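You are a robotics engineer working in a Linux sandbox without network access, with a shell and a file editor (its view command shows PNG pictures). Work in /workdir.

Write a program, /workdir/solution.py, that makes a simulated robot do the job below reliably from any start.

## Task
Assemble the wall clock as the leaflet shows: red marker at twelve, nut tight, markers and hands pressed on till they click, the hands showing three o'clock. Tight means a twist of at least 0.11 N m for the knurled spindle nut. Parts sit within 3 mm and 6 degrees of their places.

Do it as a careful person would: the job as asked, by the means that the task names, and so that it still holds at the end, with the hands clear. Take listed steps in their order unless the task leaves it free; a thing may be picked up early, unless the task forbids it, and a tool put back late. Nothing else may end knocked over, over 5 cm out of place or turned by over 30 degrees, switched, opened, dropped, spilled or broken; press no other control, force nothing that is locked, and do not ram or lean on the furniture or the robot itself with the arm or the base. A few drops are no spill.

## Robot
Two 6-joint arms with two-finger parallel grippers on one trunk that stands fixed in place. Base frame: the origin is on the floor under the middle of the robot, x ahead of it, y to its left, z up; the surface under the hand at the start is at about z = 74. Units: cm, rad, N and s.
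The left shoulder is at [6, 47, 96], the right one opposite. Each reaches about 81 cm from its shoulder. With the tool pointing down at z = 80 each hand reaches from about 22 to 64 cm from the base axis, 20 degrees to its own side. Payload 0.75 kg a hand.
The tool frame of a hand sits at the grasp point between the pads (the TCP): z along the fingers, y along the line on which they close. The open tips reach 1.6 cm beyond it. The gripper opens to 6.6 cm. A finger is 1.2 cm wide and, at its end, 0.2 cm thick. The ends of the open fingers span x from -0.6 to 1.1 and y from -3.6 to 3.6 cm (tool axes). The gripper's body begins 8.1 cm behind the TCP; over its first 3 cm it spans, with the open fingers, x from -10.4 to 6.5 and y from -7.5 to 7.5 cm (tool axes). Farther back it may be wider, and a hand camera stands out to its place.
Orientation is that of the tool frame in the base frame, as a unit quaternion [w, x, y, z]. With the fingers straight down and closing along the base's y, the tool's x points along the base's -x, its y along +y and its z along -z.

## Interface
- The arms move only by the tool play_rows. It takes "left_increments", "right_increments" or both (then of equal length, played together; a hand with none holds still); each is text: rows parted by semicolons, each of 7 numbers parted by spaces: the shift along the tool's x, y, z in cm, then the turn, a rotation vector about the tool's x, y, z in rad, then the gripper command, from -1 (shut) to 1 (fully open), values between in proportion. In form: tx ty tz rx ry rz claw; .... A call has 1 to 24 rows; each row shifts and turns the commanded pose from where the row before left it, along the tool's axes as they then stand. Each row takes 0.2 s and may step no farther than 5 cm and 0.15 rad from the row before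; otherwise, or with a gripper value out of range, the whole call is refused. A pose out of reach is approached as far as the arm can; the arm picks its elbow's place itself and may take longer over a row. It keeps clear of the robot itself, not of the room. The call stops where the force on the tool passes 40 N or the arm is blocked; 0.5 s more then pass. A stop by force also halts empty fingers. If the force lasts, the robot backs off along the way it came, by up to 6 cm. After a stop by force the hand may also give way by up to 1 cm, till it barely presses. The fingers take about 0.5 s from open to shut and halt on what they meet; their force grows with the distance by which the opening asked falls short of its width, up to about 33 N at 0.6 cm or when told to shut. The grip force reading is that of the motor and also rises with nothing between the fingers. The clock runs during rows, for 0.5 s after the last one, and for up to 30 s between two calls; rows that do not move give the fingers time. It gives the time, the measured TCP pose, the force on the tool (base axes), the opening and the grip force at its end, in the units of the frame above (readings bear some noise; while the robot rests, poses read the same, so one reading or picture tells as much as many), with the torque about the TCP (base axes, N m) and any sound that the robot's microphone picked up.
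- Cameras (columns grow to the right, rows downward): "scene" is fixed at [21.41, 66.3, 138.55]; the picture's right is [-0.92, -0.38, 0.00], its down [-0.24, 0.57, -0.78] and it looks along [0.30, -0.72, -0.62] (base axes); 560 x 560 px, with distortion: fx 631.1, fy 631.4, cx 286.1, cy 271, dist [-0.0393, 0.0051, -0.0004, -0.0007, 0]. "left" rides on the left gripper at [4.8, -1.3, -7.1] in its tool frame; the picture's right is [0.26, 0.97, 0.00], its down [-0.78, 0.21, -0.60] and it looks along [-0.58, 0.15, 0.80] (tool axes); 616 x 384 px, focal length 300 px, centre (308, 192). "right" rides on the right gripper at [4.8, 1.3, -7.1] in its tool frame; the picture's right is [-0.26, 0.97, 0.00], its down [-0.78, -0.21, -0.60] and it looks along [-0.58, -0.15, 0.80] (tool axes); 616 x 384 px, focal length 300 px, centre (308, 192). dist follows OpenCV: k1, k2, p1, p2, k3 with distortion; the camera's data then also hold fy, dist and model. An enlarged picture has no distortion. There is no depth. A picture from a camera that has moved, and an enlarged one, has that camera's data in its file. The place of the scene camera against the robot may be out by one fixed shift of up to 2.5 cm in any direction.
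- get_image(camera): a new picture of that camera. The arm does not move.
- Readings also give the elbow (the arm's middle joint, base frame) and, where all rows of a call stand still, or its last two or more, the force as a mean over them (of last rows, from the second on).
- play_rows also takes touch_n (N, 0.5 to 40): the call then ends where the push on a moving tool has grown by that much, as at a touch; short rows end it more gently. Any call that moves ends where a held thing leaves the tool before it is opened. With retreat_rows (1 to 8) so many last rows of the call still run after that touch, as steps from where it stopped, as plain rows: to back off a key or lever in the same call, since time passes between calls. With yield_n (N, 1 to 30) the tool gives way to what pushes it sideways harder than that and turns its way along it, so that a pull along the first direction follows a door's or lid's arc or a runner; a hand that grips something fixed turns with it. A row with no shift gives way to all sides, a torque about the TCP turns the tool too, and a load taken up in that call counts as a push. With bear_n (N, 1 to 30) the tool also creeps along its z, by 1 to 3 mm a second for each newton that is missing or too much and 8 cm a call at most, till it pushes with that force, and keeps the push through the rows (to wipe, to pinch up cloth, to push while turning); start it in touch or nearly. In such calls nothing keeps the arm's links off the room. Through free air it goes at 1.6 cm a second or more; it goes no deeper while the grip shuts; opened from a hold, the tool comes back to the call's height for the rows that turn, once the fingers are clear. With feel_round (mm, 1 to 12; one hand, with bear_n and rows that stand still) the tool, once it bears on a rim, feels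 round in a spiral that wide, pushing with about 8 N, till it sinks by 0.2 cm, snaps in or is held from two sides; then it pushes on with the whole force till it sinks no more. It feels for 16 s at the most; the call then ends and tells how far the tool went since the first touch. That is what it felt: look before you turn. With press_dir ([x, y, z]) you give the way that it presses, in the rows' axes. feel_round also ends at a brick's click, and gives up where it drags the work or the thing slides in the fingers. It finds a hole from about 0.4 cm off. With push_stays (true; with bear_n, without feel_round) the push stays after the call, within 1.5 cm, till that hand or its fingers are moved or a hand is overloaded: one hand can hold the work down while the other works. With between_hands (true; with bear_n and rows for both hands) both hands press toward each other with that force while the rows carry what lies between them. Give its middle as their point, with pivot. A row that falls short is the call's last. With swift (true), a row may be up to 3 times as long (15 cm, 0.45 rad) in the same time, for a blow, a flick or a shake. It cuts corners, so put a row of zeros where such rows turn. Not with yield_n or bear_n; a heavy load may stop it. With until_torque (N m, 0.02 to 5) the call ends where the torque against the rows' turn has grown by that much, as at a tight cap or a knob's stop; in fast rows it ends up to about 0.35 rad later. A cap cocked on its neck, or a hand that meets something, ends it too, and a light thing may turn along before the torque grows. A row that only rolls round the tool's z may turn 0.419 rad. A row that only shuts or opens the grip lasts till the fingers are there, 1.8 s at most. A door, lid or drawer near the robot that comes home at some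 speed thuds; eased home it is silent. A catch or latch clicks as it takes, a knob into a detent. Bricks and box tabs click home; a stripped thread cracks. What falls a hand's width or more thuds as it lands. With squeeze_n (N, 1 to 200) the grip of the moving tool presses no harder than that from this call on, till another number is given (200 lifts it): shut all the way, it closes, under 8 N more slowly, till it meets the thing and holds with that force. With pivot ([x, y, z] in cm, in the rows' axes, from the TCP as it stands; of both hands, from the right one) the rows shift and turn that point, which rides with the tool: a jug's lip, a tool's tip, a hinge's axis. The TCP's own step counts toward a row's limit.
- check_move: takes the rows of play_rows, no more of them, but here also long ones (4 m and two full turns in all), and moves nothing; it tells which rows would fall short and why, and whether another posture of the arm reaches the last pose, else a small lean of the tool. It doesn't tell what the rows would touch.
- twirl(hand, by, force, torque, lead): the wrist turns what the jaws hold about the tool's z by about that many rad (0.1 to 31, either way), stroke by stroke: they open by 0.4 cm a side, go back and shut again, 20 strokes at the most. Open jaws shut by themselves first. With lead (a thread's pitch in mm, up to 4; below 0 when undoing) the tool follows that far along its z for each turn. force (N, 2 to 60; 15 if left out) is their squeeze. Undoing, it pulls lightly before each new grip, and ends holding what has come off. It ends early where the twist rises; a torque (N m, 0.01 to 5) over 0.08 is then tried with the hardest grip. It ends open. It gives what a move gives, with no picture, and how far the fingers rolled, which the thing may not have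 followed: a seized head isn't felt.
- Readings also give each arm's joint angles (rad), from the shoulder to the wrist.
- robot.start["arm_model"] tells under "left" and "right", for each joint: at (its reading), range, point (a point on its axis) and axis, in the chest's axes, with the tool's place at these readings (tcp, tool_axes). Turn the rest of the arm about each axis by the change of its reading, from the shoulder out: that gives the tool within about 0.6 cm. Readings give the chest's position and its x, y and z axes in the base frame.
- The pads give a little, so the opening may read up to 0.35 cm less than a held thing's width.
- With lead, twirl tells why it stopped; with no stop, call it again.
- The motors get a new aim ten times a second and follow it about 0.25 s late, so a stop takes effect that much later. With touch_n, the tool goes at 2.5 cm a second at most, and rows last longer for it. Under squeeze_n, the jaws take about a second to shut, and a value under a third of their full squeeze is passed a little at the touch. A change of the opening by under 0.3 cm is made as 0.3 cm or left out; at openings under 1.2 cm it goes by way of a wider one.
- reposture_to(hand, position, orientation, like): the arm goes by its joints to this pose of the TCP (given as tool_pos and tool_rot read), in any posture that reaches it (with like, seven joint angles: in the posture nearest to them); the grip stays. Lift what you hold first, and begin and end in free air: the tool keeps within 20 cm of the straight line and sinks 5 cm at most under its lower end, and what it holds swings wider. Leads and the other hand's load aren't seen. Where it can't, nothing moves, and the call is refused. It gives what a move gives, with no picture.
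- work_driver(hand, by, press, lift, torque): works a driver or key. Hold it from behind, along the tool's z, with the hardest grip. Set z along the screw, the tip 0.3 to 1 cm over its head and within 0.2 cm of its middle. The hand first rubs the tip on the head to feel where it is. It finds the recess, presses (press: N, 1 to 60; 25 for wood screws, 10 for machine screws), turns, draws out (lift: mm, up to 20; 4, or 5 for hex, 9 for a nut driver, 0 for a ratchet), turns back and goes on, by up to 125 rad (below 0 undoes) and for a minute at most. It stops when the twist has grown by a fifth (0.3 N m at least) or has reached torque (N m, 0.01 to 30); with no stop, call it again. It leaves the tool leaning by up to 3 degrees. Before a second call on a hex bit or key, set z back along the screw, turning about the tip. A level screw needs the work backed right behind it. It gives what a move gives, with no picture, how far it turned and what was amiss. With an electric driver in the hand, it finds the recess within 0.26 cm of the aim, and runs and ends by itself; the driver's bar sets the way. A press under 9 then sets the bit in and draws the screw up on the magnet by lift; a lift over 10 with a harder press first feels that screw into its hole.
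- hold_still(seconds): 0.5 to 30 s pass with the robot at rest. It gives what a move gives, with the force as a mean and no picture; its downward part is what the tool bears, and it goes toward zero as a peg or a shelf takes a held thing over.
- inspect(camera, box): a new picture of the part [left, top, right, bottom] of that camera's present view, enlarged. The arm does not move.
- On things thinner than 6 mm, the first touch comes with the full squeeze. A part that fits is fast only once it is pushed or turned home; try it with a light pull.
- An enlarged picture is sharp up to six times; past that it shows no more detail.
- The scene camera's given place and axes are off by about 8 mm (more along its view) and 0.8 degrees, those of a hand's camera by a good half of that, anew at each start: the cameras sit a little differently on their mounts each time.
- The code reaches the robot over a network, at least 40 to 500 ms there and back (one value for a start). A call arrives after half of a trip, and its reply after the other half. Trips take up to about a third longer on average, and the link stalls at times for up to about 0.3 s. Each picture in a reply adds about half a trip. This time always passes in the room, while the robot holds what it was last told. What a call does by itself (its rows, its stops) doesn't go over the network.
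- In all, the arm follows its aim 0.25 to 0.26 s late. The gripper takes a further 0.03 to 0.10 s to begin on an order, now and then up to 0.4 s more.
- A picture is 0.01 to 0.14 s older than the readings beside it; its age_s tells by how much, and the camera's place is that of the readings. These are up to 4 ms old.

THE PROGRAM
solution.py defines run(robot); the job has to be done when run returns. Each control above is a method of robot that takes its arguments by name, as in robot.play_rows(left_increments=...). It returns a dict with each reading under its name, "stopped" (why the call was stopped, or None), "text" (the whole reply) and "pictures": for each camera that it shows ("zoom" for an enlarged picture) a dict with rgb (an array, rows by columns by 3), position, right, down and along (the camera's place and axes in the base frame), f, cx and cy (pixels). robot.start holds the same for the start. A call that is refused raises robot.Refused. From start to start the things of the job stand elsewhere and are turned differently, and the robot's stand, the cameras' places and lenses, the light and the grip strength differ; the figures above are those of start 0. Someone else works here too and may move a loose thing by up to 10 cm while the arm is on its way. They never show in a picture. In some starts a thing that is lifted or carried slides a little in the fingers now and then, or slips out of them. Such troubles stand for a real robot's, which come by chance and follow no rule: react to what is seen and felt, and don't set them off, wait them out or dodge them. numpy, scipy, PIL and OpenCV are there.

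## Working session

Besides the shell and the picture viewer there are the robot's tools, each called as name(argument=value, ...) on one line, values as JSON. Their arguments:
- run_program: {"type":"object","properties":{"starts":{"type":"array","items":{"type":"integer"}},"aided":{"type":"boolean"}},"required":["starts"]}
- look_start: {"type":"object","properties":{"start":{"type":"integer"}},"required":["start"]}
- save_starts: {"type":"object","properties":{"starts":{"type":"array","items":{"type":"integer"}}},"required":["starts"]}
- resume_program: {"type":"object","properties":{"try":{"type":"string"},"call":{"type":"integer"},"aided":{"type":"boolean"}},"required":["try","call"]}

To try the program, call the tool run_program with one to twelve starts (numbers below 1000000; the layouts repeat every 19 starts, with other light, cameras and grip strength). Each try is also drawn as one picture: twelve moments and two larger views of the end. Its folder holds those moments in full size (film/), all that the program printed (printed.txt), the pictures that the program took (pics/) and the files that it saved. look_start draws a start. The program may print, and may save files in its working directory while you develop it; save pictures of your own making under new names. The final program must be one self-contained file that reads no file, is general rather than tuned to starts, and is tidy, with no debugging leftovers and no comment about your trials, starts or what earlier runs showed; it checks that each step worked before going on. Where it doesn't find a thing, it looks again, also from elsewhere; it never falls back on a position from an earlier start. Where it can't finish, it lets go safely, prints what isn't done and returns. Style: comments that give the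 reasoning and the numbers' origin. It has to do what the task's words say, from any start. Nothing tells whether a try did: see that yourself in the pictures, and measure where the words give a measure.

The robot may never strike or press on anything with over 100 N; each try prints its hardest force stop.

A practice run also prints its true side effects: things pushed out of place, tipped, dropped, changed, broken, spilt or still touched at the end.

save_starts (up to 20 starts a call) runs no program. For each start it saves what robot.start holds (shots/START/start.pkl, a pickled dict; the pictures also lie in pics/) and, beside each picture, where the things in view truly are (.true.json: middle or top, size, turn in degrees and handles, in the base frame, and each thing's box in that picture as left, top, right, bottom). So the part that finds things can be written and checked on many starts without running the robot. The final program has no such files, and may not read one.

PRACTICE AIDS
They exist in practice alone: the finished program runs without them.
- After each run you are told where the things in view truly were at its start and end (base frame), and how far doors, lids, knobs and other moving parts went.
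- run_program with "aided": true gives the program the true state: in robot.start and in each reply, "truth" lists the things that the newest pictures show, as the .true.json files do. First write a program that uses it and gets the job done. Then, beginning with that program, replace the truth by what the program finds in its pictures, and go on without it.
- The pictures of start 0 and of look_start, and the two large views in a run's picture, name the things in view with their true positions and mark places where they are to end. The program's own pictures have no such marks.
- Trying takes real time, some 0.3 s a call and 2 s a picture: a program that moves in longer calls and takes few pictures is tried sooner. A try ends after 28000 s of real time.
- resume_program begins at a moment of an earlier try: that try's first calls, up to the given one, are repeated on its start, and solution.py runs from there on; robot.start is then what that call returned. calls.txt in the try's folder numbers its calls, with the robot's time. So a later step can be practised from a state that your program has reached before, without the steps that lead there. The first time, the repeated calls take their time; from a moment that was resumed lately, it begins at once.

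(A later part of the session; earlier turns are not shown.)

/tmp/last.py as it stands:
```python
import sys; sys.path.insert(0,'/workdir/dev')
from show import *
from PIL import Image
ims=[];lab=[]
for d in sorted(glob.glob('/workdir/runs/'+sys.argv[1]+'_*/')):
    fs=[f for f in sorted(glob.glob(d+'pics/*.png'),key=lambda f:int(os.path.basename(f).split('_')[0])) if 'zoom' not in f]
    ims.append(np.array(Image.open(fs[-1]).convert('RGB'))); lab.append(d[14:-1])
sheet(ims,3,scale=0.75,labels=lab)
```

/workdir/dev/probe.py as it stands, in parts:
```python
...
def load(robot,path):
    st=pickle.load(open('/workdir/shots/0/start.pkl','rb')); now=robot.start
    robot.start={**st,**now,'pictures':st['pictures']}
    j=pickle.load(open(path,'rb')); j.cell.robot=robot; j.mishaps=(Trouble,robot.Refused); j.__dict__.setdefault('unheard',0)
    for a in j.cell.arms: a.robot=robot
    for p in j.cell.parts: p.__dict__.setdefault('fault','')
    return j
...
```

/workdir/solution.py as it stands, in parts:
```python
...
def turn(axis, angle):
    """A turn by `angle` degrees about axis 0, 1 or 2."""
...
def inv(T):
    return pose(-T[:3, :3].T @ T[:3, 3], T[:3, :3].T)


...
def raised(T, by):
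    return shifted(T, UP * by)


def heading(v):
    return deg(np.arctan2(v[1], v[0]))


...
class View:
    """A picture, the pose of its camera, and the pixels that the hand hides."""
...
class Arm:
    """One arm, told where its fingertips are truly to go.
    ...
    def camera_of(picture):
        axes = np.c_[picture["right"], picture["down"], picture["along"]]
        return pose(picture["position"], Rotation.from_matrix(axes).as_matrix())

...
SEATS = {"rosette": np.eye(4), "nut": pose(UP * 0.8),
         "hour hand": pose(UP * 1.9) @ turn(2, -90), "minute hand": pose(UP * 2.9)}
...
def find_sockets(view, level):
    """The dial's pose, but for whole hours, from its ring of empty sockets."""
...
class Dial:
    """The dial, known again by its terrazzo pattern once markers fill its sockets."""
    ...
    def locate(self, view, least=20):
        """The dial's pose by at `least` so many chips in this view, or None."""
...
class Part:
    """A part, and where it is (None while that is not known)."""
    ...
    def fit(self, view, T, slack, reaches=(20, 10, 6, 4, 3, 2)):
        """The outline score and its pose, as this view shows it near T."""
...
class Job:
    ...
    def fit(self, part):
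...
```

run_program(starts=[114,115,116,117,118,119,120,121,122,123])

```text
start 114: the program ran to its end; ended at 1337 s after 981 calls; force stops 0; side effects: none; picture: runs/054_start114/film.png
truly, at the start (base frame, cm): terrazzo clock dial middle [49.3, -5.9, 78.0], turned -91.0 degrees; centre rosette middle [61.9, 10.0, 76.3], turned -91.0 degrees; round hour marker middle [41.8, 10.1, 75.7], turned -31.0 degrees; round hour marker middle [46.0, 31.8, 75.7], turned 119.0 degrees; yellow square hour marker middle [51.6, 23.0, 76.6], turned -91.0 degrees; round hour marker middle [50.4, 8.4, 75.7], turned 13.0 degrees; round hour marker middle [51.5, 17.8, 76.6], turned -91.0 degrees; green square hour marker middle [51.1, -24.4, 76.6], turned -91.0 degrees; round hour marker middle [41.1, -21.5, 75.7], turned -43.0 degrees; round hour marker middle [40.0, -28.5, 75.7], turned -66.0 degrees; blue square hour marker middle [37.9, 17.8, 75.8], turned -143.0 degrees; round hour marker middle [54.4, -31.9, 75.7], turned -90.0 degrees; round hour marker middle [51.0, -34.8, 76.6], turned -91.0 degrees; red square hour marker middle [42.0, -37.3, 75.8], turned -66.0 degrees; knurled spindle nut middle [62.0, 18.5, 76.4], turned -91.0 degrees; short hour hand middle [62.5, -20.3, 76.3], turned -56.0 degrees
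truly, at the end (base frame, cm): terrazzo clock dial middle [49.2, -5.9, 78.0], turned -91.0 degrees; centre rosette middle [49.3, -5.9, 77.9], turned 116.0 degrees; round hour marker middle [41.4, -10.3, 77.7], turned 101.0 degrees; round hour marker middle [44.8, 1.9, 77.7], turned 99.0 degrees; yellow square hour marker middle [49.1, -14.9, 77.7], turned -90.0 degrees; round hour marker middle [53.8, 1.8, 77.7], turned -170.0 degrees; green square hour marker middle [40.2, -5.8, 77.7], turned -91.0 degrees; round hour marker middle [57.0, -10.5, 77.7], turned -117.0 degrees; round hour marker middle [57.1, -1.5, 77.7], turned -118.0 degrees; blue square hour marker middle [49.3, 3.1, 77.7], turned 90.0 degrees; round hour marker middle [44.6, -13.7, 77.7], turned -102.0 degrees; round hour marker middle [53.6, -13.8, 77.7], turned -140.0 degrees; red square hour marker middle [58.2, -6.0, 77.7], turned -92.0 degrees; knurled spindle nut middle [49.2, -5.9, 78.8], turned -112.0 degrees; short hour hand middle [49.2, -7.4, 79.9], turned -91.0 degrees; long minute hand middle [52.1, -6.0, 81.0], turned -91.0 degrees
Trying again (round): it is no longer where it was
The clock is assembled and shows three o'clock.

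start 115: the program ran to its end; ended at 1488 s after 953 calls; force stops 0; side effects: none; picture: runs/054_start115/film.png
truly, at the start (base frame, cm): terrazzo clock dial middle [37.9, -7.9, 77.9], turned 67.0 degrees; centre rosette middle [62.3, 7.8, 76.3], turned -91.0 degrees; round hour marker middle [46.3, 10.5, 76.6], turned -91.0 degrees; round hour marker middle [40.9, 23.3, 75.7], turned 53.0 degrees; yellow square hour marker middle [50.3, 25.6, 75.8], turned -42.0 degrees; round hour marker middle [51.8, 10.4, 76.6], turned -91.0 degrees; round hour marker middle [51.9, 15.6, 76.6], turned -91.0 degrees; green square hour marker middle [51.3, -26.6, 76.6], turned -91.0 degrees; round hour marker middle [41.6, -25.2, 75.7], turned -55.0 degrees; round hour marker middle [45.8, -31.7, 76.6], turned -91.0 degrees; blue square hour marker middle [39.3, 12.0, 75.8], turned -57.0 degrees; round hour marker middle [56.9, -32.7, 75.7], turned 80.0 degrees; round hour marker middle [51.2, -37.0, 76.6], turned -91.0 degrees; red square hour marker middle [40.0, -35.7, 75.8], turned -51.0 degrees; knurled spindle nut middle [62.4, 16.3, 76.4], turned -91.0 degrees; short hour hand middle [62.8, -22.5, 76.3], turned -56.0 degrees
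truly, at the end (base frame, cm): terrazzo clock dial middle [37.8, -7.9, 77.9], turned 66.0 degrees; centre rosette middle [37.7, -8.0, 77.8], turned -103.0 degrees; round hour marker middle [28.8, -8.9, 77.1], turned -149.0 degrees; round hour marker middle [43.1, -15.2, 77.9], turned -42.0 degrees; yellow square hour marker middle [41.4, 0.3, 77.8], turned 66.0 degrees; round hour marker middle [36.8, 1.0, 77.5], turned -44.0 degrees; round hour marker middle [32.4, -0.7, 77.3], turned -75.0 degrees; green square hour marker middle [46.0, -11.5, 78.0], turned -113.0 degrees; round hour marker middle [38.8, -16.9, 77.6], turned -43.0 degrees; round hour marker middle [45.0, -2.6, 78.0], turned 166.0 degrees; blue square hour marker middle [34.2, -16.2, 77.4], turned -23.0 degrees; round hour marker middle [46.7, -6.9, 78.0], turned -150.0 degrees; red square hour marker middle [29.5, -4.3, 77.1], turned 67.0 degrees; knurled spindle nut middle [37.7, -7.9, 78.6], turned -123.0 degrees; short hour hand middle [38.3, -6.5, 79.8], turned 67.0 degrees; long minute hand middle [35.0, -6.8, 80.8], turned 66.0 degrees
The clock is assembled and shows three o'clock.

start 116: the program ran to its end; ended at 1545 s after 967 calls; force stops 0; side effects: none; picture: runs/054_start116/film.png
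truly, at the start (base frame, cm): terrazzo clock dial middle [48.9, -5.5, 78.0], turned -88.0 degrees; centre rosette middle [61.0, 10.9, 76.3], turned -88.0 degrees; round hour marker middle [38.8, 8.3, 75.7], turned 24.0 degrees; round hour marker middle [40.5, 29.2, 75.7], turned -36.0 degrees; yellow square hour marker middle [51.6, 26.9, 75.8], turned 10.0 degrees; round hour marker middle [50.4, 13.1, 76.6], turned -88.0 degrees; round hour marker middle [54.0, 18.7, 75.7], turned 85.0 degrees; green square hour marker middle [51.6, -20.7, 75.8], turned -172.0 degrees; round hour marker middle [45.2, -20.9, 75.7], turned 92.0 degrees; round hour marker middle [41.0, -28.4, 75.7], turned 92.0 degrees; blue square hour marker middle [40.1, 17.2, 75.8], turned -20.0 degrees; round hour marker middle [58.5, -31.0, 75.7], turned 33.0 degrees; round hour marker middle [51.7, -34.3, 76.6], turned -88.0 degrees; red square hour marker middle [46.2, -34.4, 76.6], turned -88.0 degrees; knurled spindle nut middle [60.8, 19.4, 76.4], turned -88.0 degrees; short hour hand middle [62.7, -19.3, 76.3], turned -53.0 degrees
truly, at the end (base frame, cm): terrazzo clock dial middle [48.9, -5.5, 78.0], turned -89.0 degrees; centre rosette middle [49.0, -5.4, 77.9], turned 102.0 degrees; round hour marker middle [53.6, -13.1, 77.7], turned -93.0 degrees; round hour marker middle [53.2, 2.4, 77.7], turned -168.0 degrees; yellow square hour marker middle [49.2, -14.5, 77.7], turned -89.0 degrees; round hour marker middle [41.0, -1.2, 77.7], turned -115.0 degrees; round hour marker middle [56.6, -0.8, 77.7], turned 177.0 degrees; green square hour marker middle [39.9, -5.7, 77.7], turned 180.0 degrees; round hour marker middle [41.3, -10.2, 77.7], turned -62.0 degrees; round hour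 marker middle [56.9, -9.8, 77.7], turned -101.0 degrees; blue square hour marker middle [48.7, 3.5, 77.7], turned -179.0 degrees; round hour marker middle [44.6, -13.4, 77.7], turned 162.0 degrees; round hour marker middle [44.2, 2.2, 77.7], turned -122.0 degrees; red square hour marker middle [57.9, -5.2, 77.7], turned -178.0 degrees; knurled spindle nut middle [48.9, -5.5, 78.8], turned -152.0 degrees; short hour hand middle [48.9, -7.0, 79.9], turned -91.0 degrees
The clock is assembled and shows three o'clock.

start 117: the program ran to its end; ended at 1170 s after 914 calls; force stops 0; side effects: none; picture: runs/054_start117/film.png
truly, at the start (base frame, cm): terrazzo clock dial middle [50.5, -12.4, 78.0], turned -90.0 degrees; centre rosette middle [66.5, 8.6, 76.3], turned -90.0 degrees; round hour marker middle [44.7, 9.1, 75.7], turned 24.0 degrees; round hour marker middle [43.7, 23.9, 75.7], turned 71.0 degrees; yellow square hour marker middle [55.1, 25.2, 75.8], turned -115.0 degrees; round hour marker middle [56.0, 11.1, 76.6], turned -90.0 degrees; round hour marker middle [56.0, 16.3, 76.6], turned -90.0 degrees; green square hour marker middle [56.0, -25.9, 76.6], turned -90.0 degrees; round hour marker middle [42.8, -28.6, 75.7], turned 104.0 degrees; round hour marker middle [37.4, -34.7, 74.8], turned 28.0 degrees; blue square hour marker middle [41.6, 17.4, 75.8], turned 86.0 degrees; round hour marker middle [56.0, -31.1, 76.6], turned -90.0 degrees; round hour marker middle [56.0, -36.3, 76.6], turned -90.0 degrees; red square hour marker middle [50.5, -36.3, 76.6], turned -90.0 degrees; knurled spindle nut middle [66.5, 17.1, 76.4], turned -90.0 degrees; short hour hand middle [67.4, -21.6, 76.3], turned -55.0 degrees
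truly, at the end (base frame, cm): terrazzo clock dial middle [50.5, -12.4, 78.0], turned -90.0 degrees; centre rosette middle [50.5, -12.5, 77.9], turned 150.0 degrees; round hour marker middle [58.3, -7.9, 77.7], turned -95.0 degrees; round hour marker middle [46.0, -20.2, 77.7], turned 153.0 degrees; yellow square hour marker middle [50.5, -21.4, 77.7], turned -89.0 degrees; round hour marker middle [55.1, -4.6, 77.7], turned -177.0 degrees; round hour marker middle [42.7, -16.9, 77.7], turned -135.0 degrees; green square hour marker middle [41.5, -12.4, 77.7], turned -89.0 degrees; round hour marker middle [58.3, -16.9, 77.7], turned -114.0 degrees; round hour marker middle [46.1, -4.6, 77.7], turned 144.0 degrees; blue square hour marker middle [50.6, -3.4, 77.7], turned 91.0 degrees; round hour marker middle [55.0, -20.2, 77.7], turned 3.0 degrees; round hour marker middle [42.7, -7.9, 77.7], turned -48.0 degrees; red square hour marker middle [59.5, -12.4, 77.7], turned -180.0 degrees; knurled spindle nut middle [50.5, -12.4, 78.8], turned -92.0 degrees; short hour hand middle [50.6, -13.9, 79.9], turned -88.0 degrees
Trying again (nut): it is no longer where it was
The clock is assembled and shows three o'clock.

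start 118: the program ran to its end; ended at 1244 s after 955 calls; force stops 0; side effects: none; picture: runs/054_start118/film.png
truly, at the start (base frame, cm): terrazzo clock dial middle [39.9, 1.3, 77.9], turned 100.0 degrees; centre rosette middle [62.0, 17.6, 76.3], turned -89.0 degrees; round hour marker middle [45.9, 19.9, 76.6], turned -89.0 degrees; round hour marker middle [40.1, 28.9, 75.7], turned 152.0 degrees; yellow square hour marker middle [55.1, 33.4, 75.8], turned 62.0 degrees; round hour marker middle [51.4, 20.0, 76.6], turned -89.0 degrees; round hour marker middle [56.0, 24.2, 75.7], turned -81.0 degrees; green square hour marker middle [51.9, -17.0, 76.6], turned -89.0 degrees; round hour marker middle [43.5, -14.1, 75.7], turned 11.0 degrees; round hour marker middle [38.7, -21.8, 75.7], turned -20.0 degrees; blue square hour marker middle [40.9, 24.0, 75.8], turned 46.0 degrees; round hour marker middle [52.0, -22.2, 76.6], turned -89.0 degrees; round hour marker middle [56.6, -28.2, 75.7], turned 168.0 degrees; red square hour marker middle [42.8, -24.2, 75.8], turned -171.0 degrees; knurled spindle nut middle [61.9, 26.1, 76.4], turned -89.0 degrees; short hour hand middle [63.2, -12.6, 76.3], turned -54.0 degrees
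truly, at the end (base frame, cm): terrazzo clock dial middle [39.9, 1.2, 77.9], turned 100.0 degrees; centre rosette middle [39.9, 1.1, 77.8], turned -96.0 degrees; round hour marker middle [43.0, 9.7, 77.7], turned -75.0 degrees; round hour marker middle [31.5, 4.3, 77.4], turned 101.0 degrees; yellow square hour marker middle [38.4, 10.1, 77.6], turned -170.0 degrees; round hour marker middle [46.8, 7.0, 77.8], turned -105.0 degrees; round hour marker middle [34.2, 8.1, 77.4], turned -50.0 degrees; green square hour marker middle [48.8, 2.7, 77.8], turned -79.0 degrees; round hour marker middle [36.8, -7.2, 77.5], turned 170.0 degrees; round hour marker middle [45.7, -5.7, 77.7], turned 155.0 degrees; blue square hour marker middle [41.5, -7.7, 77.6], turned 11.0 degrees; round hour marker middle [48.4, -1.9, 77.8], turned -104.0 degrees; round hour marker middle [33.0, -4.5, 77.4], turned -109.0 degrees; red square hour marker middle [31.1, -0.3, 77.4], turned -81.0 degrees; knurled spindle nut middle [39.9, 1.2, 78.7], turned -116.0 degrees; short hour hand middle [39.6, 2.7, 79.7], turned 100.0 degrees
The clock is assembled and shows three o'clock.

start 119: the program ran to its end; ended at 1303 s after 885 calls; force stops 0; side effects: none; picture: runs/054_start119/film.png
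truly, at the start (base frame, cm): terrazzo clock dial middle [49.9, -8.4, 78.0], turned -90.0 degrees; centre rosette middle [62.4, 7.6, 76.3], turned -90.0 degrees; round hour marker middle [46.4, 10.1, 76.6], turned -90.0 degrees; round hour marker middle [44.8, 26.2, 75.7], turned -5.0 degrees; yellow square hour marker middle [55.1, 29.5, 75.8], turned 28.0 degrees; round hour marker middle [51.9, 10.1, 76.6], turned -90.0 degrees; round hour marker middle [60.4, 21.5, 75.7], turned 107.0 degrees; green square hour marker middle [51.9, -26.9, 76.6], turned -90.0 degrees; round hour marker middle [42.7, -23.9, 75.7], turned -154.0 degrees; round hour marker middle [46.4, -32.1, 76.6], turned -90.0 degrees; blue square hour marker middle [46.4, 15.3, 76.6], turned -90.0 degrees; round hour marker middle [55.6, -33.3, 75.7], turned -34.0 degrees; round hour marker middle [51.9, -37.3, 76.6], turned -90.0 degrees; red square hour marker middle [39.1, -35.3, 75.8], turned 13.0 degrees; knurled spindle nut middle [62.4, 16.1, 76.4], turned -90.0 degrees; short hour hand middle [63.3, -22.6, 76.3], turned -55.0 degrees
truly, at the end (base frame, cm): terrazzo clock dial middle [49.9, -8.4, 78.0], turned -90.0 degrees; centre rosette middle [49.8, -8.4, 77.9], turned -120.0 degrees; round hour marker middle [45.3, -0.6, 77.7], turned -67.0 degrees; round hour marker middle [54.3, -0.6, 77.7], turned 78.0 degrees; yellow square hour marker middle [49.9, -17.4, 77.7], turned -90.0 degrees; round hour marker middle [42.1, -3.9, 77.7], turned -101.0 degrees; round hour marker middle [42.1, -12.9, 77.7], turned 77.0 degrees; green square hour marker middle [40.9, -8.4, 77.7], turned -180.0 degrees; round hour marker middle [45.4, -16.2, 77.7], turned 176.0 degrees; round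 hour marker middle [57.7, -12.8, 77.7], turned -139.0 degrees; blue square hour marker middle [49.8, 0.6, 77.7], turned -90.0 degrees; round hour marker middle [57.6, -3.8, 77.7], turned -94.0 degrees; round hour marker middle [54.4, -16.1, 77.7], turned -30.0 degrees; red square hour marker middle [58.9, -8.3, 77.7], turned -90.0 degrees; knurled spindle nut middle [49.9, -8.4, 78.8], turned -110.0 degrees; short hour hand middle [49.9, -9.9, 79.9], turned -90.0 degrees
Trying again (hour hand): it slipped out of the fingers
The clock is assembled and shows three o'clock.

start 120: the program ran to its end; ended at 1685 s after 961 calls; force stops 0; side effects: none; picture: runs/054_start120/film.png
truly, at the start (base frame, cm): terrazzo clock dial middle [44.9, 1.4, 78.0], turned 2.0 degrees; centre rosette middle [61.6, 13.9, 76.3], turned -90.0 degrees; round hour marker middle [45.6, 16.3, 76.6], turned -90.0 degrees; round hour marker middle [47.7, 31.3, 75.7], turned -98.0 degrees; yellow square hour marker middle [53.1, 30.1, 75.8], turned 153.0 degrees; round hour marker middle [51.1, 16.3, 76.6], turned -90.0 degrees; round hour marker middle [55.4, 24.5, 75.7], turned -34.0 degrees; green square hour marker middle [51.2, -17.2, 75.8], turned 176.0 degrees; round hour marker middle [38.6, -17.7, 75.7], turned 143.0 degrees; round hour marker middle [41.9, -21.2, 75.7], turned 143.0 degrees; blue square hour marker middle [38.6, 20.6, 75.8], turned 150.0 degrees; round hour marker middle [51.2, -25.9, 76.6], turned -90.0 degrees; round hour marker middle [54.6, -30.5, 75.7], turned -15.0 degrees; red square hour marker middle [45.7, -31.1, 76.6], turned -90.0 degrees; knurled spindle nut middle [61.6, 22.4, 76.4], turned -90.0 degrees; short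 hour hand middle [62.6, -16.4, 76.3], turned -55.0 degrees
truly, at the end (base frame, cm): terrazzo clock dial middle [44.9, 1.4, 78.0], turned 2.0 degrees; centre rosette middle [45.0, 1.4, 77.9], turned 10.0 degrees; round hour marker middle [52.6, 6.2, 77.7], turned -147.0 degrees; round hour marker middle [40.7, -6.5, 77.7], turned -170.0 degrees; yellow square hour marker middle [53.9, 1.7, 77.7], turned 93.0 degrees; round hour marker middle [37.3, -3.3, 77.7], turned -83.0 degrees; round hour marker middle [49.2, 9.4, 77.7], turned 96.0 degrees; green square hour marker middle [45.2, -7.6, 77.7], turned -88.0 degrees; round hour marker middle [40.2, 9.1, 77.7], turned -153.0 degrees; round hour marker middle [49.7, -6.2, 77.7], turned -63.0 degrees; blue square hour marker middle [35.9, 1.1, 77.7], turned 93.0 degrees; round hour marker middle [37.0, 5.7, 77.7], turned -99.0 degrees; round hour marker middle [52.9, -2.8, 77.7], turned -78.0 degrees; red square hour marker middle [44.7, 10.4, 77.7], turned 2.0 degrees; knurled spindle nut middle [44.9, 1.4, 78.8], turned -130.0 degrees; short hour hand middle [46.5, 1.4, 79.9], turned 1.0 degrees
The clock is assembled and shows three o'clock.

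start 121: the program ran to its end; ended at 1377 s after 1064 calls; force stops 0; side effects: none; picture: runs/054_start121/film.png
truly, at the start (base frame, cm): terrazzo clock dial middle [48.1, -11.5, 78.0], turned 83.0 degrees; centre rosette middle [66.8, 8.6, 76.3], turned -89.0 degrees; round hour marker middle [49.7, 6.2, 75.7], turned 41.0 degrees; round hour marker middle [44.0, 23.0, 75.7], turned -141.0 degrees; yellow square hour marker middle [56.4, 28.0, 75.8], turned 8.0 degrees; round hour marker middle [56.2, 6.4, 75.7], turned 28.0 degrees; round hour marker middle [59.9, 15.5, 75.7], turned -19.0 degrees; green square hour marker middle [56.8, -26.0, 76.6], turned -89.0 degrees; round hour marker middle [44.1, -26.4, 75.7], turned -47.0 degrees; round hour marker middle [47.9, -31.5, 75.7], turned -90.0 degrees; blue square hour marker middle [43.7, 18.1, 75.8], turned 86.0 degrees; round hour marker middle [56.8, -31.2, 76.6], turned -89.0 degrees; round hour marker middle [61.1, -36.4, 75.7], turned -17.0 degrees; red square hour marker middle [51.4, -36.5, 76.6], turned -89.0 degrees; knurled spindle nut middle [66.7, 17.1, 76.4], turned -89.0 degrees; short hour hand middle [68.1, -21.7, 76.3], turned -54.0 degrees
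truly, at the end (base frame, cm): terrazzo clock dial middle [48.1, -11.5, 78.0], turned 83.0 degrees; centre rosette middle [48.1, -11.4, 77.9], turned -103.0 degrees; round hour marker middle [44.6, -3.2, 77.7], turned 73.0 degrees; round hour marker middle [40.9, -6.0, 77.7], turned -159.0 degrees; yellow square hour marker middle [49.2, -2.5, 77.7], turned 174.0 degrees; round hour marker middle [39.8, -14.9, 77.7], turned -177.0 degrees; round hour marker middle [42.6, -18.6, 77.7], turned 131.0 degrees; green square hour marker middle [57.0, -12.6, 77.7], turned 173.0 degrees; round hour marker middle [56.4, -8.0, 77.7], turned -157.0 degrees; round hour marker middle [51.6, -19.8, 77.7], turned -106.0 degrees; blue square hour marker middle [46.9, -20.4, 77.7], turned 172.0 degrees; round hour marker middle [55.2, -16.9, 77.7], turned -52.0 degrees; round hour marker middle [53.5, -4.3, 77.7], turned -154.0 degrees; red square hour marker middle [39.1, -10.3, 77.7], turned 173.0 degrees; knurled spindle nut middle [48.1, -11.5, 78.8], turned -160.0 degrees; short hour hand middle [48.3, -9.9, 79.9], turned 82.0 degrees
Trying again (nut): it is no longer where it was
Trying again (minute hand): it has turned in the fingers
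The clock is assembled and shows three o'clock.

start 122: the program ran to its end; ended at 1490 s after 981 calls; force stops 0; side effects: none; picture: runs/054_start122/film.png
truly, at the start (base frame, cm): terrazzo clock dial middle [36.5, -9.0, 77.9], turned -11.0 degrees; centre rosette middle [62.3, 6.8, 76.3], turned -91.0 degrees; round hour marker middle [39.7, 10.2, 75.7], turned 21.0 degrees; round hour marker middle [49.2, 25.3, 75.7], turned 2.0 degrees; yellow square hour marker middle [54.5, 26.8, 75.8], turned 173.0 degrees; round hour marker middle [51.8, 9.5, 76.6], turned -91.0 degrees; round hour marker middle [57.9, 14.6, 75.7], turned -172.0 degrees; green square hour marker middle [51.2, -27.5, 76.6], turned -91.0 degrees; round hour marker middle [41.9, -30.9, 75.7], turned -33.0 degrees; round hour marker middle [45.6, -32.6, 76.6], turned -91.0 degrees; blue square hour marker middle [42.5, 18.4, 75.8], turned 141.0 degrees; round hour marker middle [56.8, -32.8, 75.7], turned 147.0 degrees; round hour marker middle [51.0, -37.9, 76.6], turned -91.0 degrees; red square hour marker middle [40.7, -38.0, 75.8], turned -151.0 degrees; knurled spindle nut middle [62.4, 15.3, 76.4], turned -91.0 degrees; short hour hand middle [62.6, -23.4, 76.3], turned -56.0 degrees
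truly, at the end (base frame, cm): terrazzo clock dial middle [36.2, -9.0, 77.8], turned -12.0 degrees; centre rosette middle [36.2, -9.0, 77.7], turned -92.0 degrees; round hour marker middle [30.2, -15.7, 77.0], turned 68.0 degrees; round hour marker middle [27.7, -11.8, 76.8], turned 52.0 degrees; yellow square hour marker middle [45.0, -10.9, 78.2], turned -103.0 degrees; round hour marker middle [33.4, -0.5, 77.3], turned -53.0 degrees; round hour marker middle [44.7, -6.2, 78.2], turned 171.0 degrees; green square hour marker middle [34.3, -17.8, 77.4], turned -12.0 degrees; round hour marker middle [39.0, -17.6, 77.7], turned -24.0 degrees; round hour marker middle [29.5, -3.0, 76.9], turned -159.0 degrees; blue square hour marker middle [27.4, -7.2, 76.8], turned 80.0 degrees; round hour marker middle [42.9, -15.1, 78.0], turned -31.0 degrees; round hour marker middle [42.2, -2.3, 78.0], turned -150.0 degrees; red square hour marker middle [38.1, -0.2, 77.6], turned 167.0 degrees; knurled spindle nut middle [36.1, -9.0, 78.5], turned -29.0 degrees; short hour hand middle [37.5, -9.3, 79.8], turned -12.0 degrees
Trying again (square): it is no longer where it was
Trying again (round): it can't be fitted as it is held
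The clock is assembled and shows three o'clock.

start 123: the program ran to its end; ended at 1612 s after 1025 calls; force stops 0; side effects: none; picture: runs/054_start123/film.png
truly, at the start (base frame, cm): terrazzo clock dial middle [43.3, -6.3, 77.9], turned 6.0 degrees; centre rosette middle [67.3, 6.9, 76.3], turned -91.0 degrees; round hour marker middle [47.1, 8.9, 75.7], turned -71.0 degrees; round hour marker middle [47.5, 27.6, 75.7], turned 97.0 degrees; yellow square hour marker middle [62.3, 24.1, 75.8], turned 62.0 degrees; round hour marker middle [56.8, 9.5, 76.6], turned -91.0 degrees; round hour marker middle [61.8, 16.5, 75.7], turned -120.0 degrees; green square hour marker middle [56.5, -27.5, 76.6], turned -91.0 degrees; round hour marker middle [42.3, -28.8, 75.7], turned -20.0 degrees; round hour marker middle [43.1, -32.1, 75.7], turned 1.0 degrees; blue square hour marker middle [47.7, 19.0, 75.8], turned 95.0 degrees; round hour marker middle [56.5, -32.7, 76.6], turned -91.0 degrees; round hour marker middle [56.4, -37.9, 76.6], turned -91.0 degrees; red square hour marker middle [43.3, -36.1, 75.8], turned 40.0 degrees; knurled spindle nut middle [67.4, 15.4, 76.4], turned -91.0 degrees; short hour hand middle [67.9, -23.4, 76.3], turned -56.0 degrees
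truly, at the end (base frame, cm): terrazzo clock dial middle [43.1, -6.3, 77.9], turned 7.0 degrees; centre rosette middle [43.2, -6.4, 77.7], turned -124.0 degrees; round hour marker middle [34.9, -2.8, 77.3], turned 40.0 degrees; round hour marker middle [50.3, -0.9, 77.8], turned -176.0 degrees; yellow square hour marker middle [52.1, -5.2, 77.9], turned 97.0 degrees; round hour marker middle [46.7, 2.0, 77.7], turned -68.0 degrees; round hour marker middle [39.6, -14.6, 77.4], turned -119.0 degrees; green square hour marker middle [44.2, -15.3, 77.6], turned -82.0 degrees; round hour marker middle [37.7, 0.9, 77.4], turned 175.0 degrees; blue square hour marker middle [34.2, -7.4, 77.3], turned -83.0 degrees; round hour marker middle [48.5, -13.5, 77.7], turned -54.0 degrees; round hour marker middle [51.4, -9.9, 77.8], turned -29.0 degrees; red square hour marker middle [42.0, 2.6, 77.5], turned -173.0 degrees; knurled spindle nut middle [43.1, -6.3, 78.6], turned -125.0 degrees; short hour hand middle [44.6, -6.2, 79.8], turned 6.0 degrees; long minute hand middle [42.7, -3.5, 80.9], turned 7.0 degrees
Trying again (nut): it is no longer where it was
The clock is assembled and shows three o'clock.
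```

```bash
cd /workdir; python3 /tmp/last.py 054
```

```text
(no output)
```

View /workdir/pics/m.png

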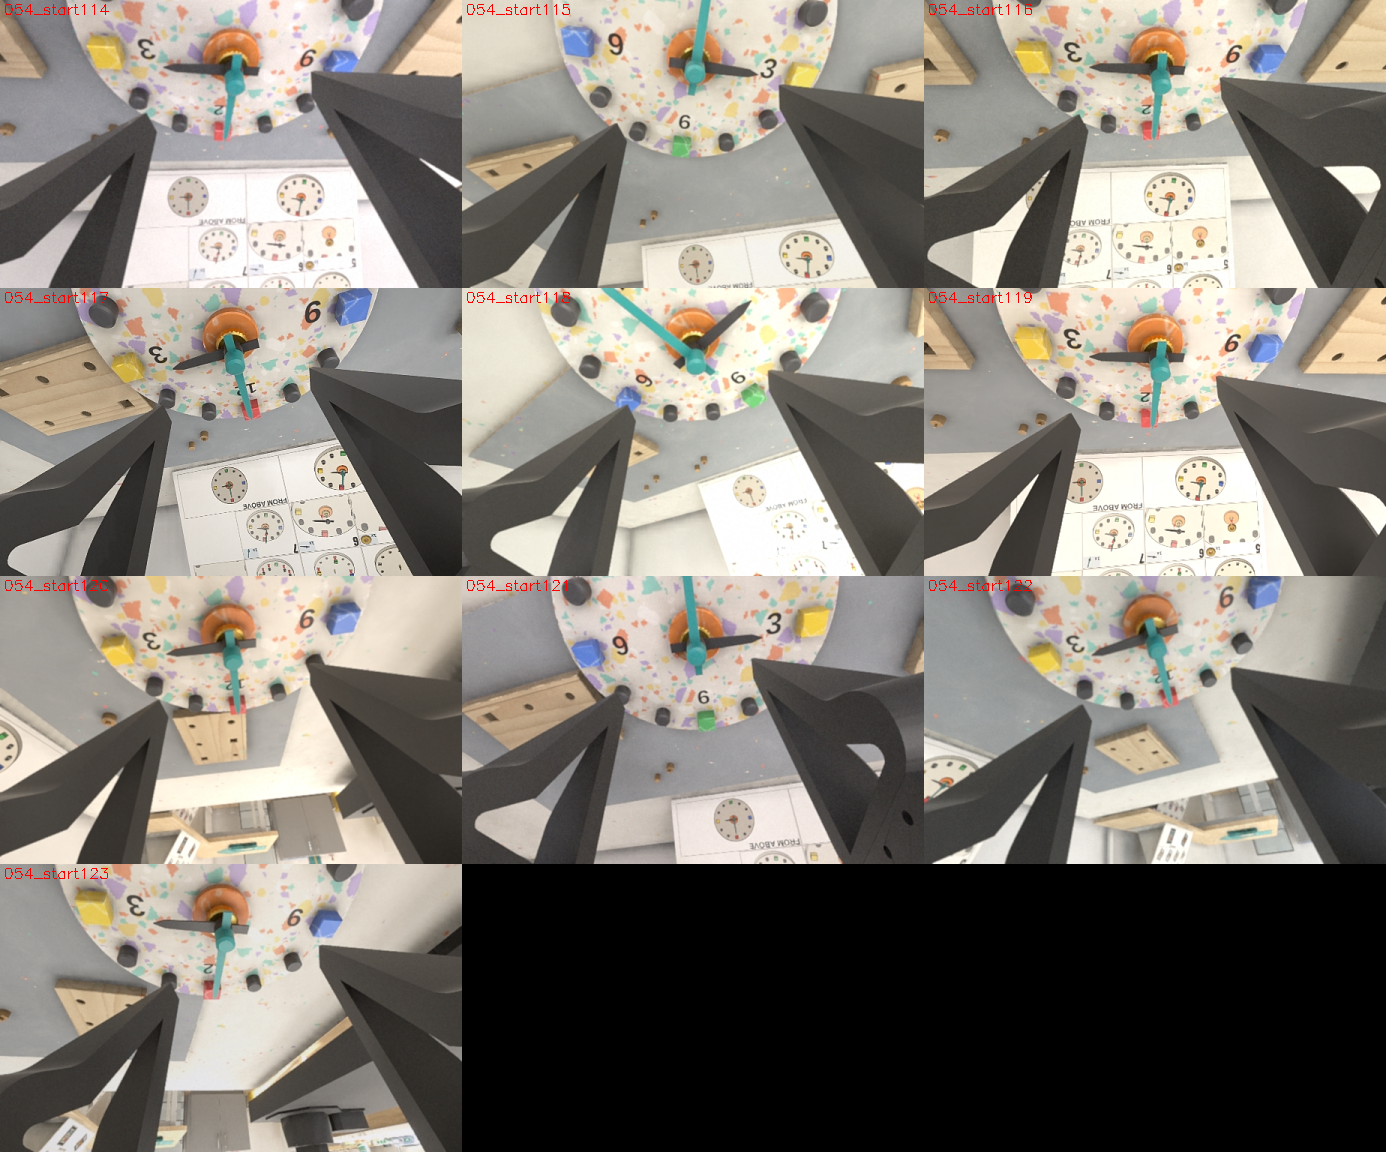

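View /workdir/runs/054_start119/film.png

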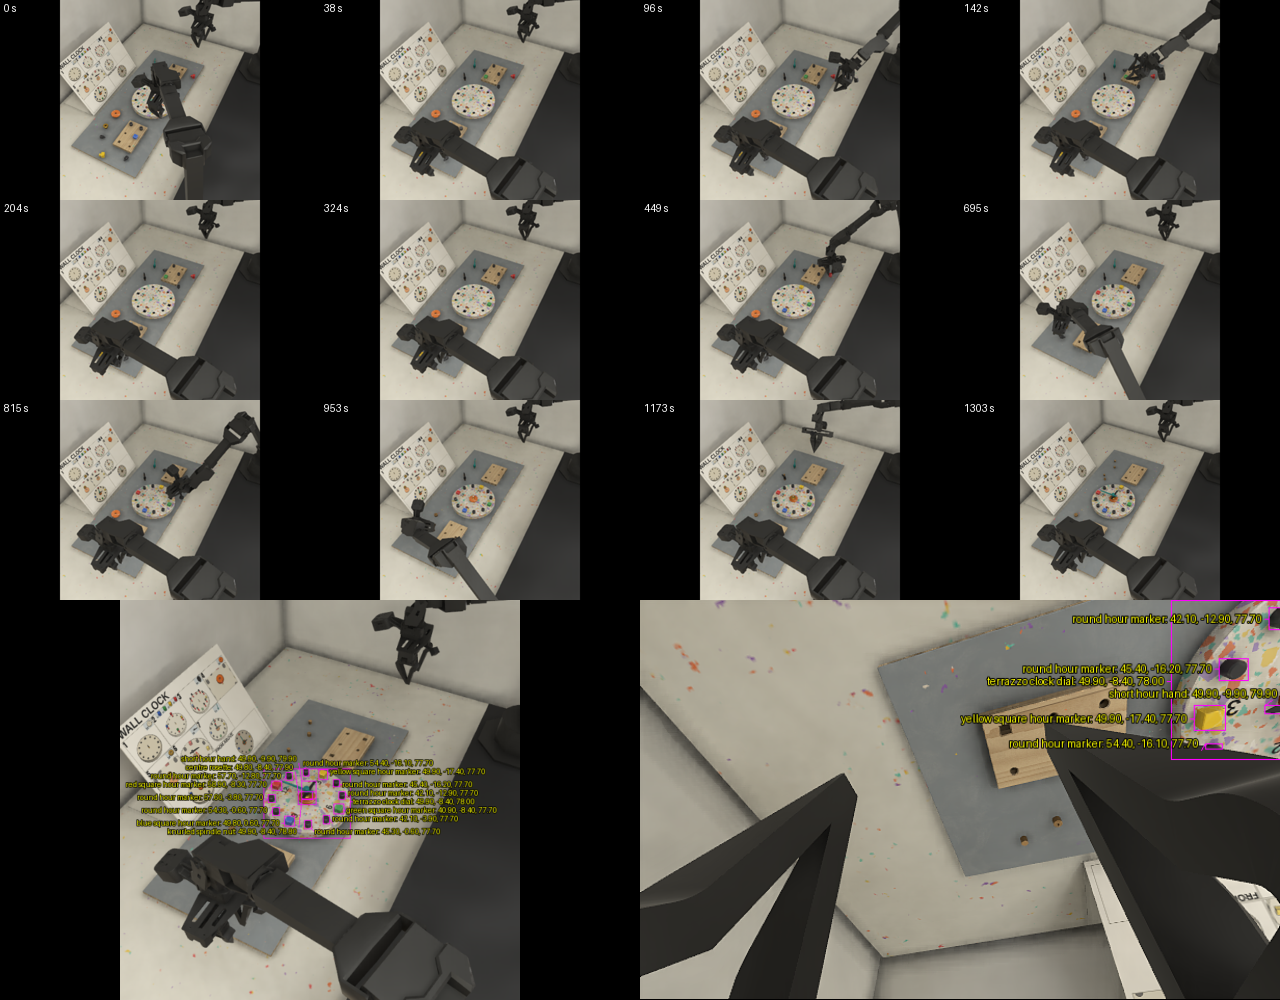

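```bash
cd /workdir; cat > /tmp/meas.py <<'E'
import sys; sys.path.insert(0,'/workdir/dev')
from show import *
from PIL import Image
def view(f,fix=np.eye(4)):
    pic=json.load(open(f[:-3]+'json')); pic['rgb']=np.array(Image.open(f).convert('RGB')); return View(pic,Arm.camera_of(pic))
for d in sorted(glob.glob('/workdir/runs/05[124]_*/')):
    fs=sorted(glob.glob(d+'pics/*.png'),key=lambda f:int(os.path.basename(f).split('_')[0]))
    dial=None
    for f in fs[:30]:
        if 'zoom' not in f: continue
        v=view(f)
        try:
            T,n=find_sockets(v,77.5)
            if n>=10: dial=Dial(v,T); break
        except Exception: pass
    k=max(i for i,f in enumerate(fs) if 'zoom' not in f); v=view(fs[k]); z=view(fs[-1]); z.camera=v.camera
    T=None
    for dz in (0,1.5,-1.5,3,-3):
        p=dial.pose; dial.pose=raised(p,dz); T=dial.locate(v,12); dial.pose=p
        if T is not None: break
    if T is None: print(d[14:-1],'dial not located'); continue
    out=[]
    for kind,col in (('hour hand','black'),('minute hand','teal')):
        part=Part(kind,col); S0=T@SEATS[kind]
        s,P=max((part.fit(z,S0@turn(2,y),[0.03,0.03,0.3,0.5,0.5,10]) for y in (-8,0,8)),key=lambda f:f[0]); off=inv(S0)@P
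        out.append('%s %5.1f deg %5.2f cm (%.2f)'%(kind[0],heading(off[:2,0]),off[2,3],s))
    print(d[14:-1],*out,sep=' | ')
E
python3 /tmp/meas.py; md5sum solution.py dev/final_v1.py; grep -nE "open\(|pickle|truth|import " solution.py; cat runs/05[124]_*/printed.txt | grep -v assembled | sort | uniq -c
```

```text
051_start100 | h   0.0 deg  0.01 cm (0.79) | m   0.1 deg -0.02 cm (0.95)
051_start101 | h  -0.6 deg -0.00 cm (0.84) | m  -0.3 deg -0.02 cm (0.98)
051_start102 | h  -3.8 deg  0.21 cm (0.79) | m   0.3 deg  0.12 cm (1.00)
051_start103 | h   0.6 deg  0.04 cm (0.82) | m  -0.4 deg  0.02 cm (0.98)
051_start104 | h  -0.4 deg -0.00 cm (0.83) | m  -0.7 deg -0.02 cm (0.95)
051_start105 | h  -0.4 deg  0.03 cm (0.83) | m  -0.2 deg -0.00 cm (0.95)
051_start106 | h   0.7 deg -0.00 cm (0.78) | m   0.2 deg -0.03 cm (0.95)
052_start107 | h  -4.1 deg  0.05 cm (0.81) | m   0.3 deg  0.02 cm (0.96)
052_start108 | h   0.0 deg  0.08 cm (0.82) | m   0.1 deg  0.05 cm (0.96)
052_start109 | h  -0.6 deg  0.06 cm (0.83) | m  -0.1 deg  0.00 cm (1.00)
052_start110 | h  -0.2 deg  0.03 cm (0.75) | m   1.3 deg -0.02 cm (0.99)
052_start111 | h   0.5 deg  0.00 cm (0.83) | m   0.0 deg -0.00 cm (0.98)
052_start112 | h   0.1 deg  0.05 cm (0.77) | m   0.1 deg -0.01 cm (1.00)
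052_start113 | h   1.8 deg -0.03 cm (0.79) | m  -0.1 deg -0.05 cm (0.99)
054_start114 | h  -0.1 deg  0.04 cm (0.80) | m  -0.1 deg  0.01 cm (0.95)
054_start115 | h   0.4 deg  0.04 cm (0.75) | m   0.0 deg -0.03 cm (1.00)
054_start116 | h  -2.3 deg  0.04 cm (0.79) | m   0.1 deg  0.01 cm (0.95)
054_start117 | h   2.2 deg  0.01 cm (0.80) | m  -0.1 deg -0.01 cm (0.99)
054_start118 | h   0.0 deg  0.01 cm (0.79) | m   1.6 deg  0.00 cm (1.00)
054_start119 | h   0.2 deg  0.05 cm (0.80) | m   0.4 deg  0.01 cm (0.95)
054_start120 | h  -1.1 deg  0.01 cm (0.83) | m  -0.3 deg -0.01 cm (0.94)
054_start121 | h  -1.0 deg  0.01 cm (0.76) | m  -0.6 deg -0.01 cm (1.00)
054_start122 | h   0.4 deg  0.06 cm (0.80) | m  -0.1 deg  0.02 cm (0.95)
054_start123 | h  -1.2 deg  0.00 cm (0.83) | m  -0.1 deg -0.01 cm (0.95)
7d0a7e43de82d8799b771b7fc0300ac6  solution.py
7d0a7e43de82d8799b771b7fc0300ac6  dev/final_v1.py
11:import re
12:from collections import Counter
13:from contextlib import suppress
14:from itertools import islice
16:import cv2
17:import numpy as np
18:from scipy.optimize import least_squares
19:from scipy.spatial.transform import Rotation
      1 Trying again (hour hand): it can't be fitted as it is held
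      1 Trying again (hour hand): it has turned in the fingers
      1 Trying again (hour hand): it slipped out of the fingers
      1 Trying again (minute hand): it has turned in the fingers
      4 Trying again (nut): it is no longer where it was
      1 Trying again (round): it can't be fitted as it is held
      1 Trying again (round): it has turned in the fingers
      1 Trying again (round): it is no longer where it was
      4 Trying again (square): it is no longer where it was
```

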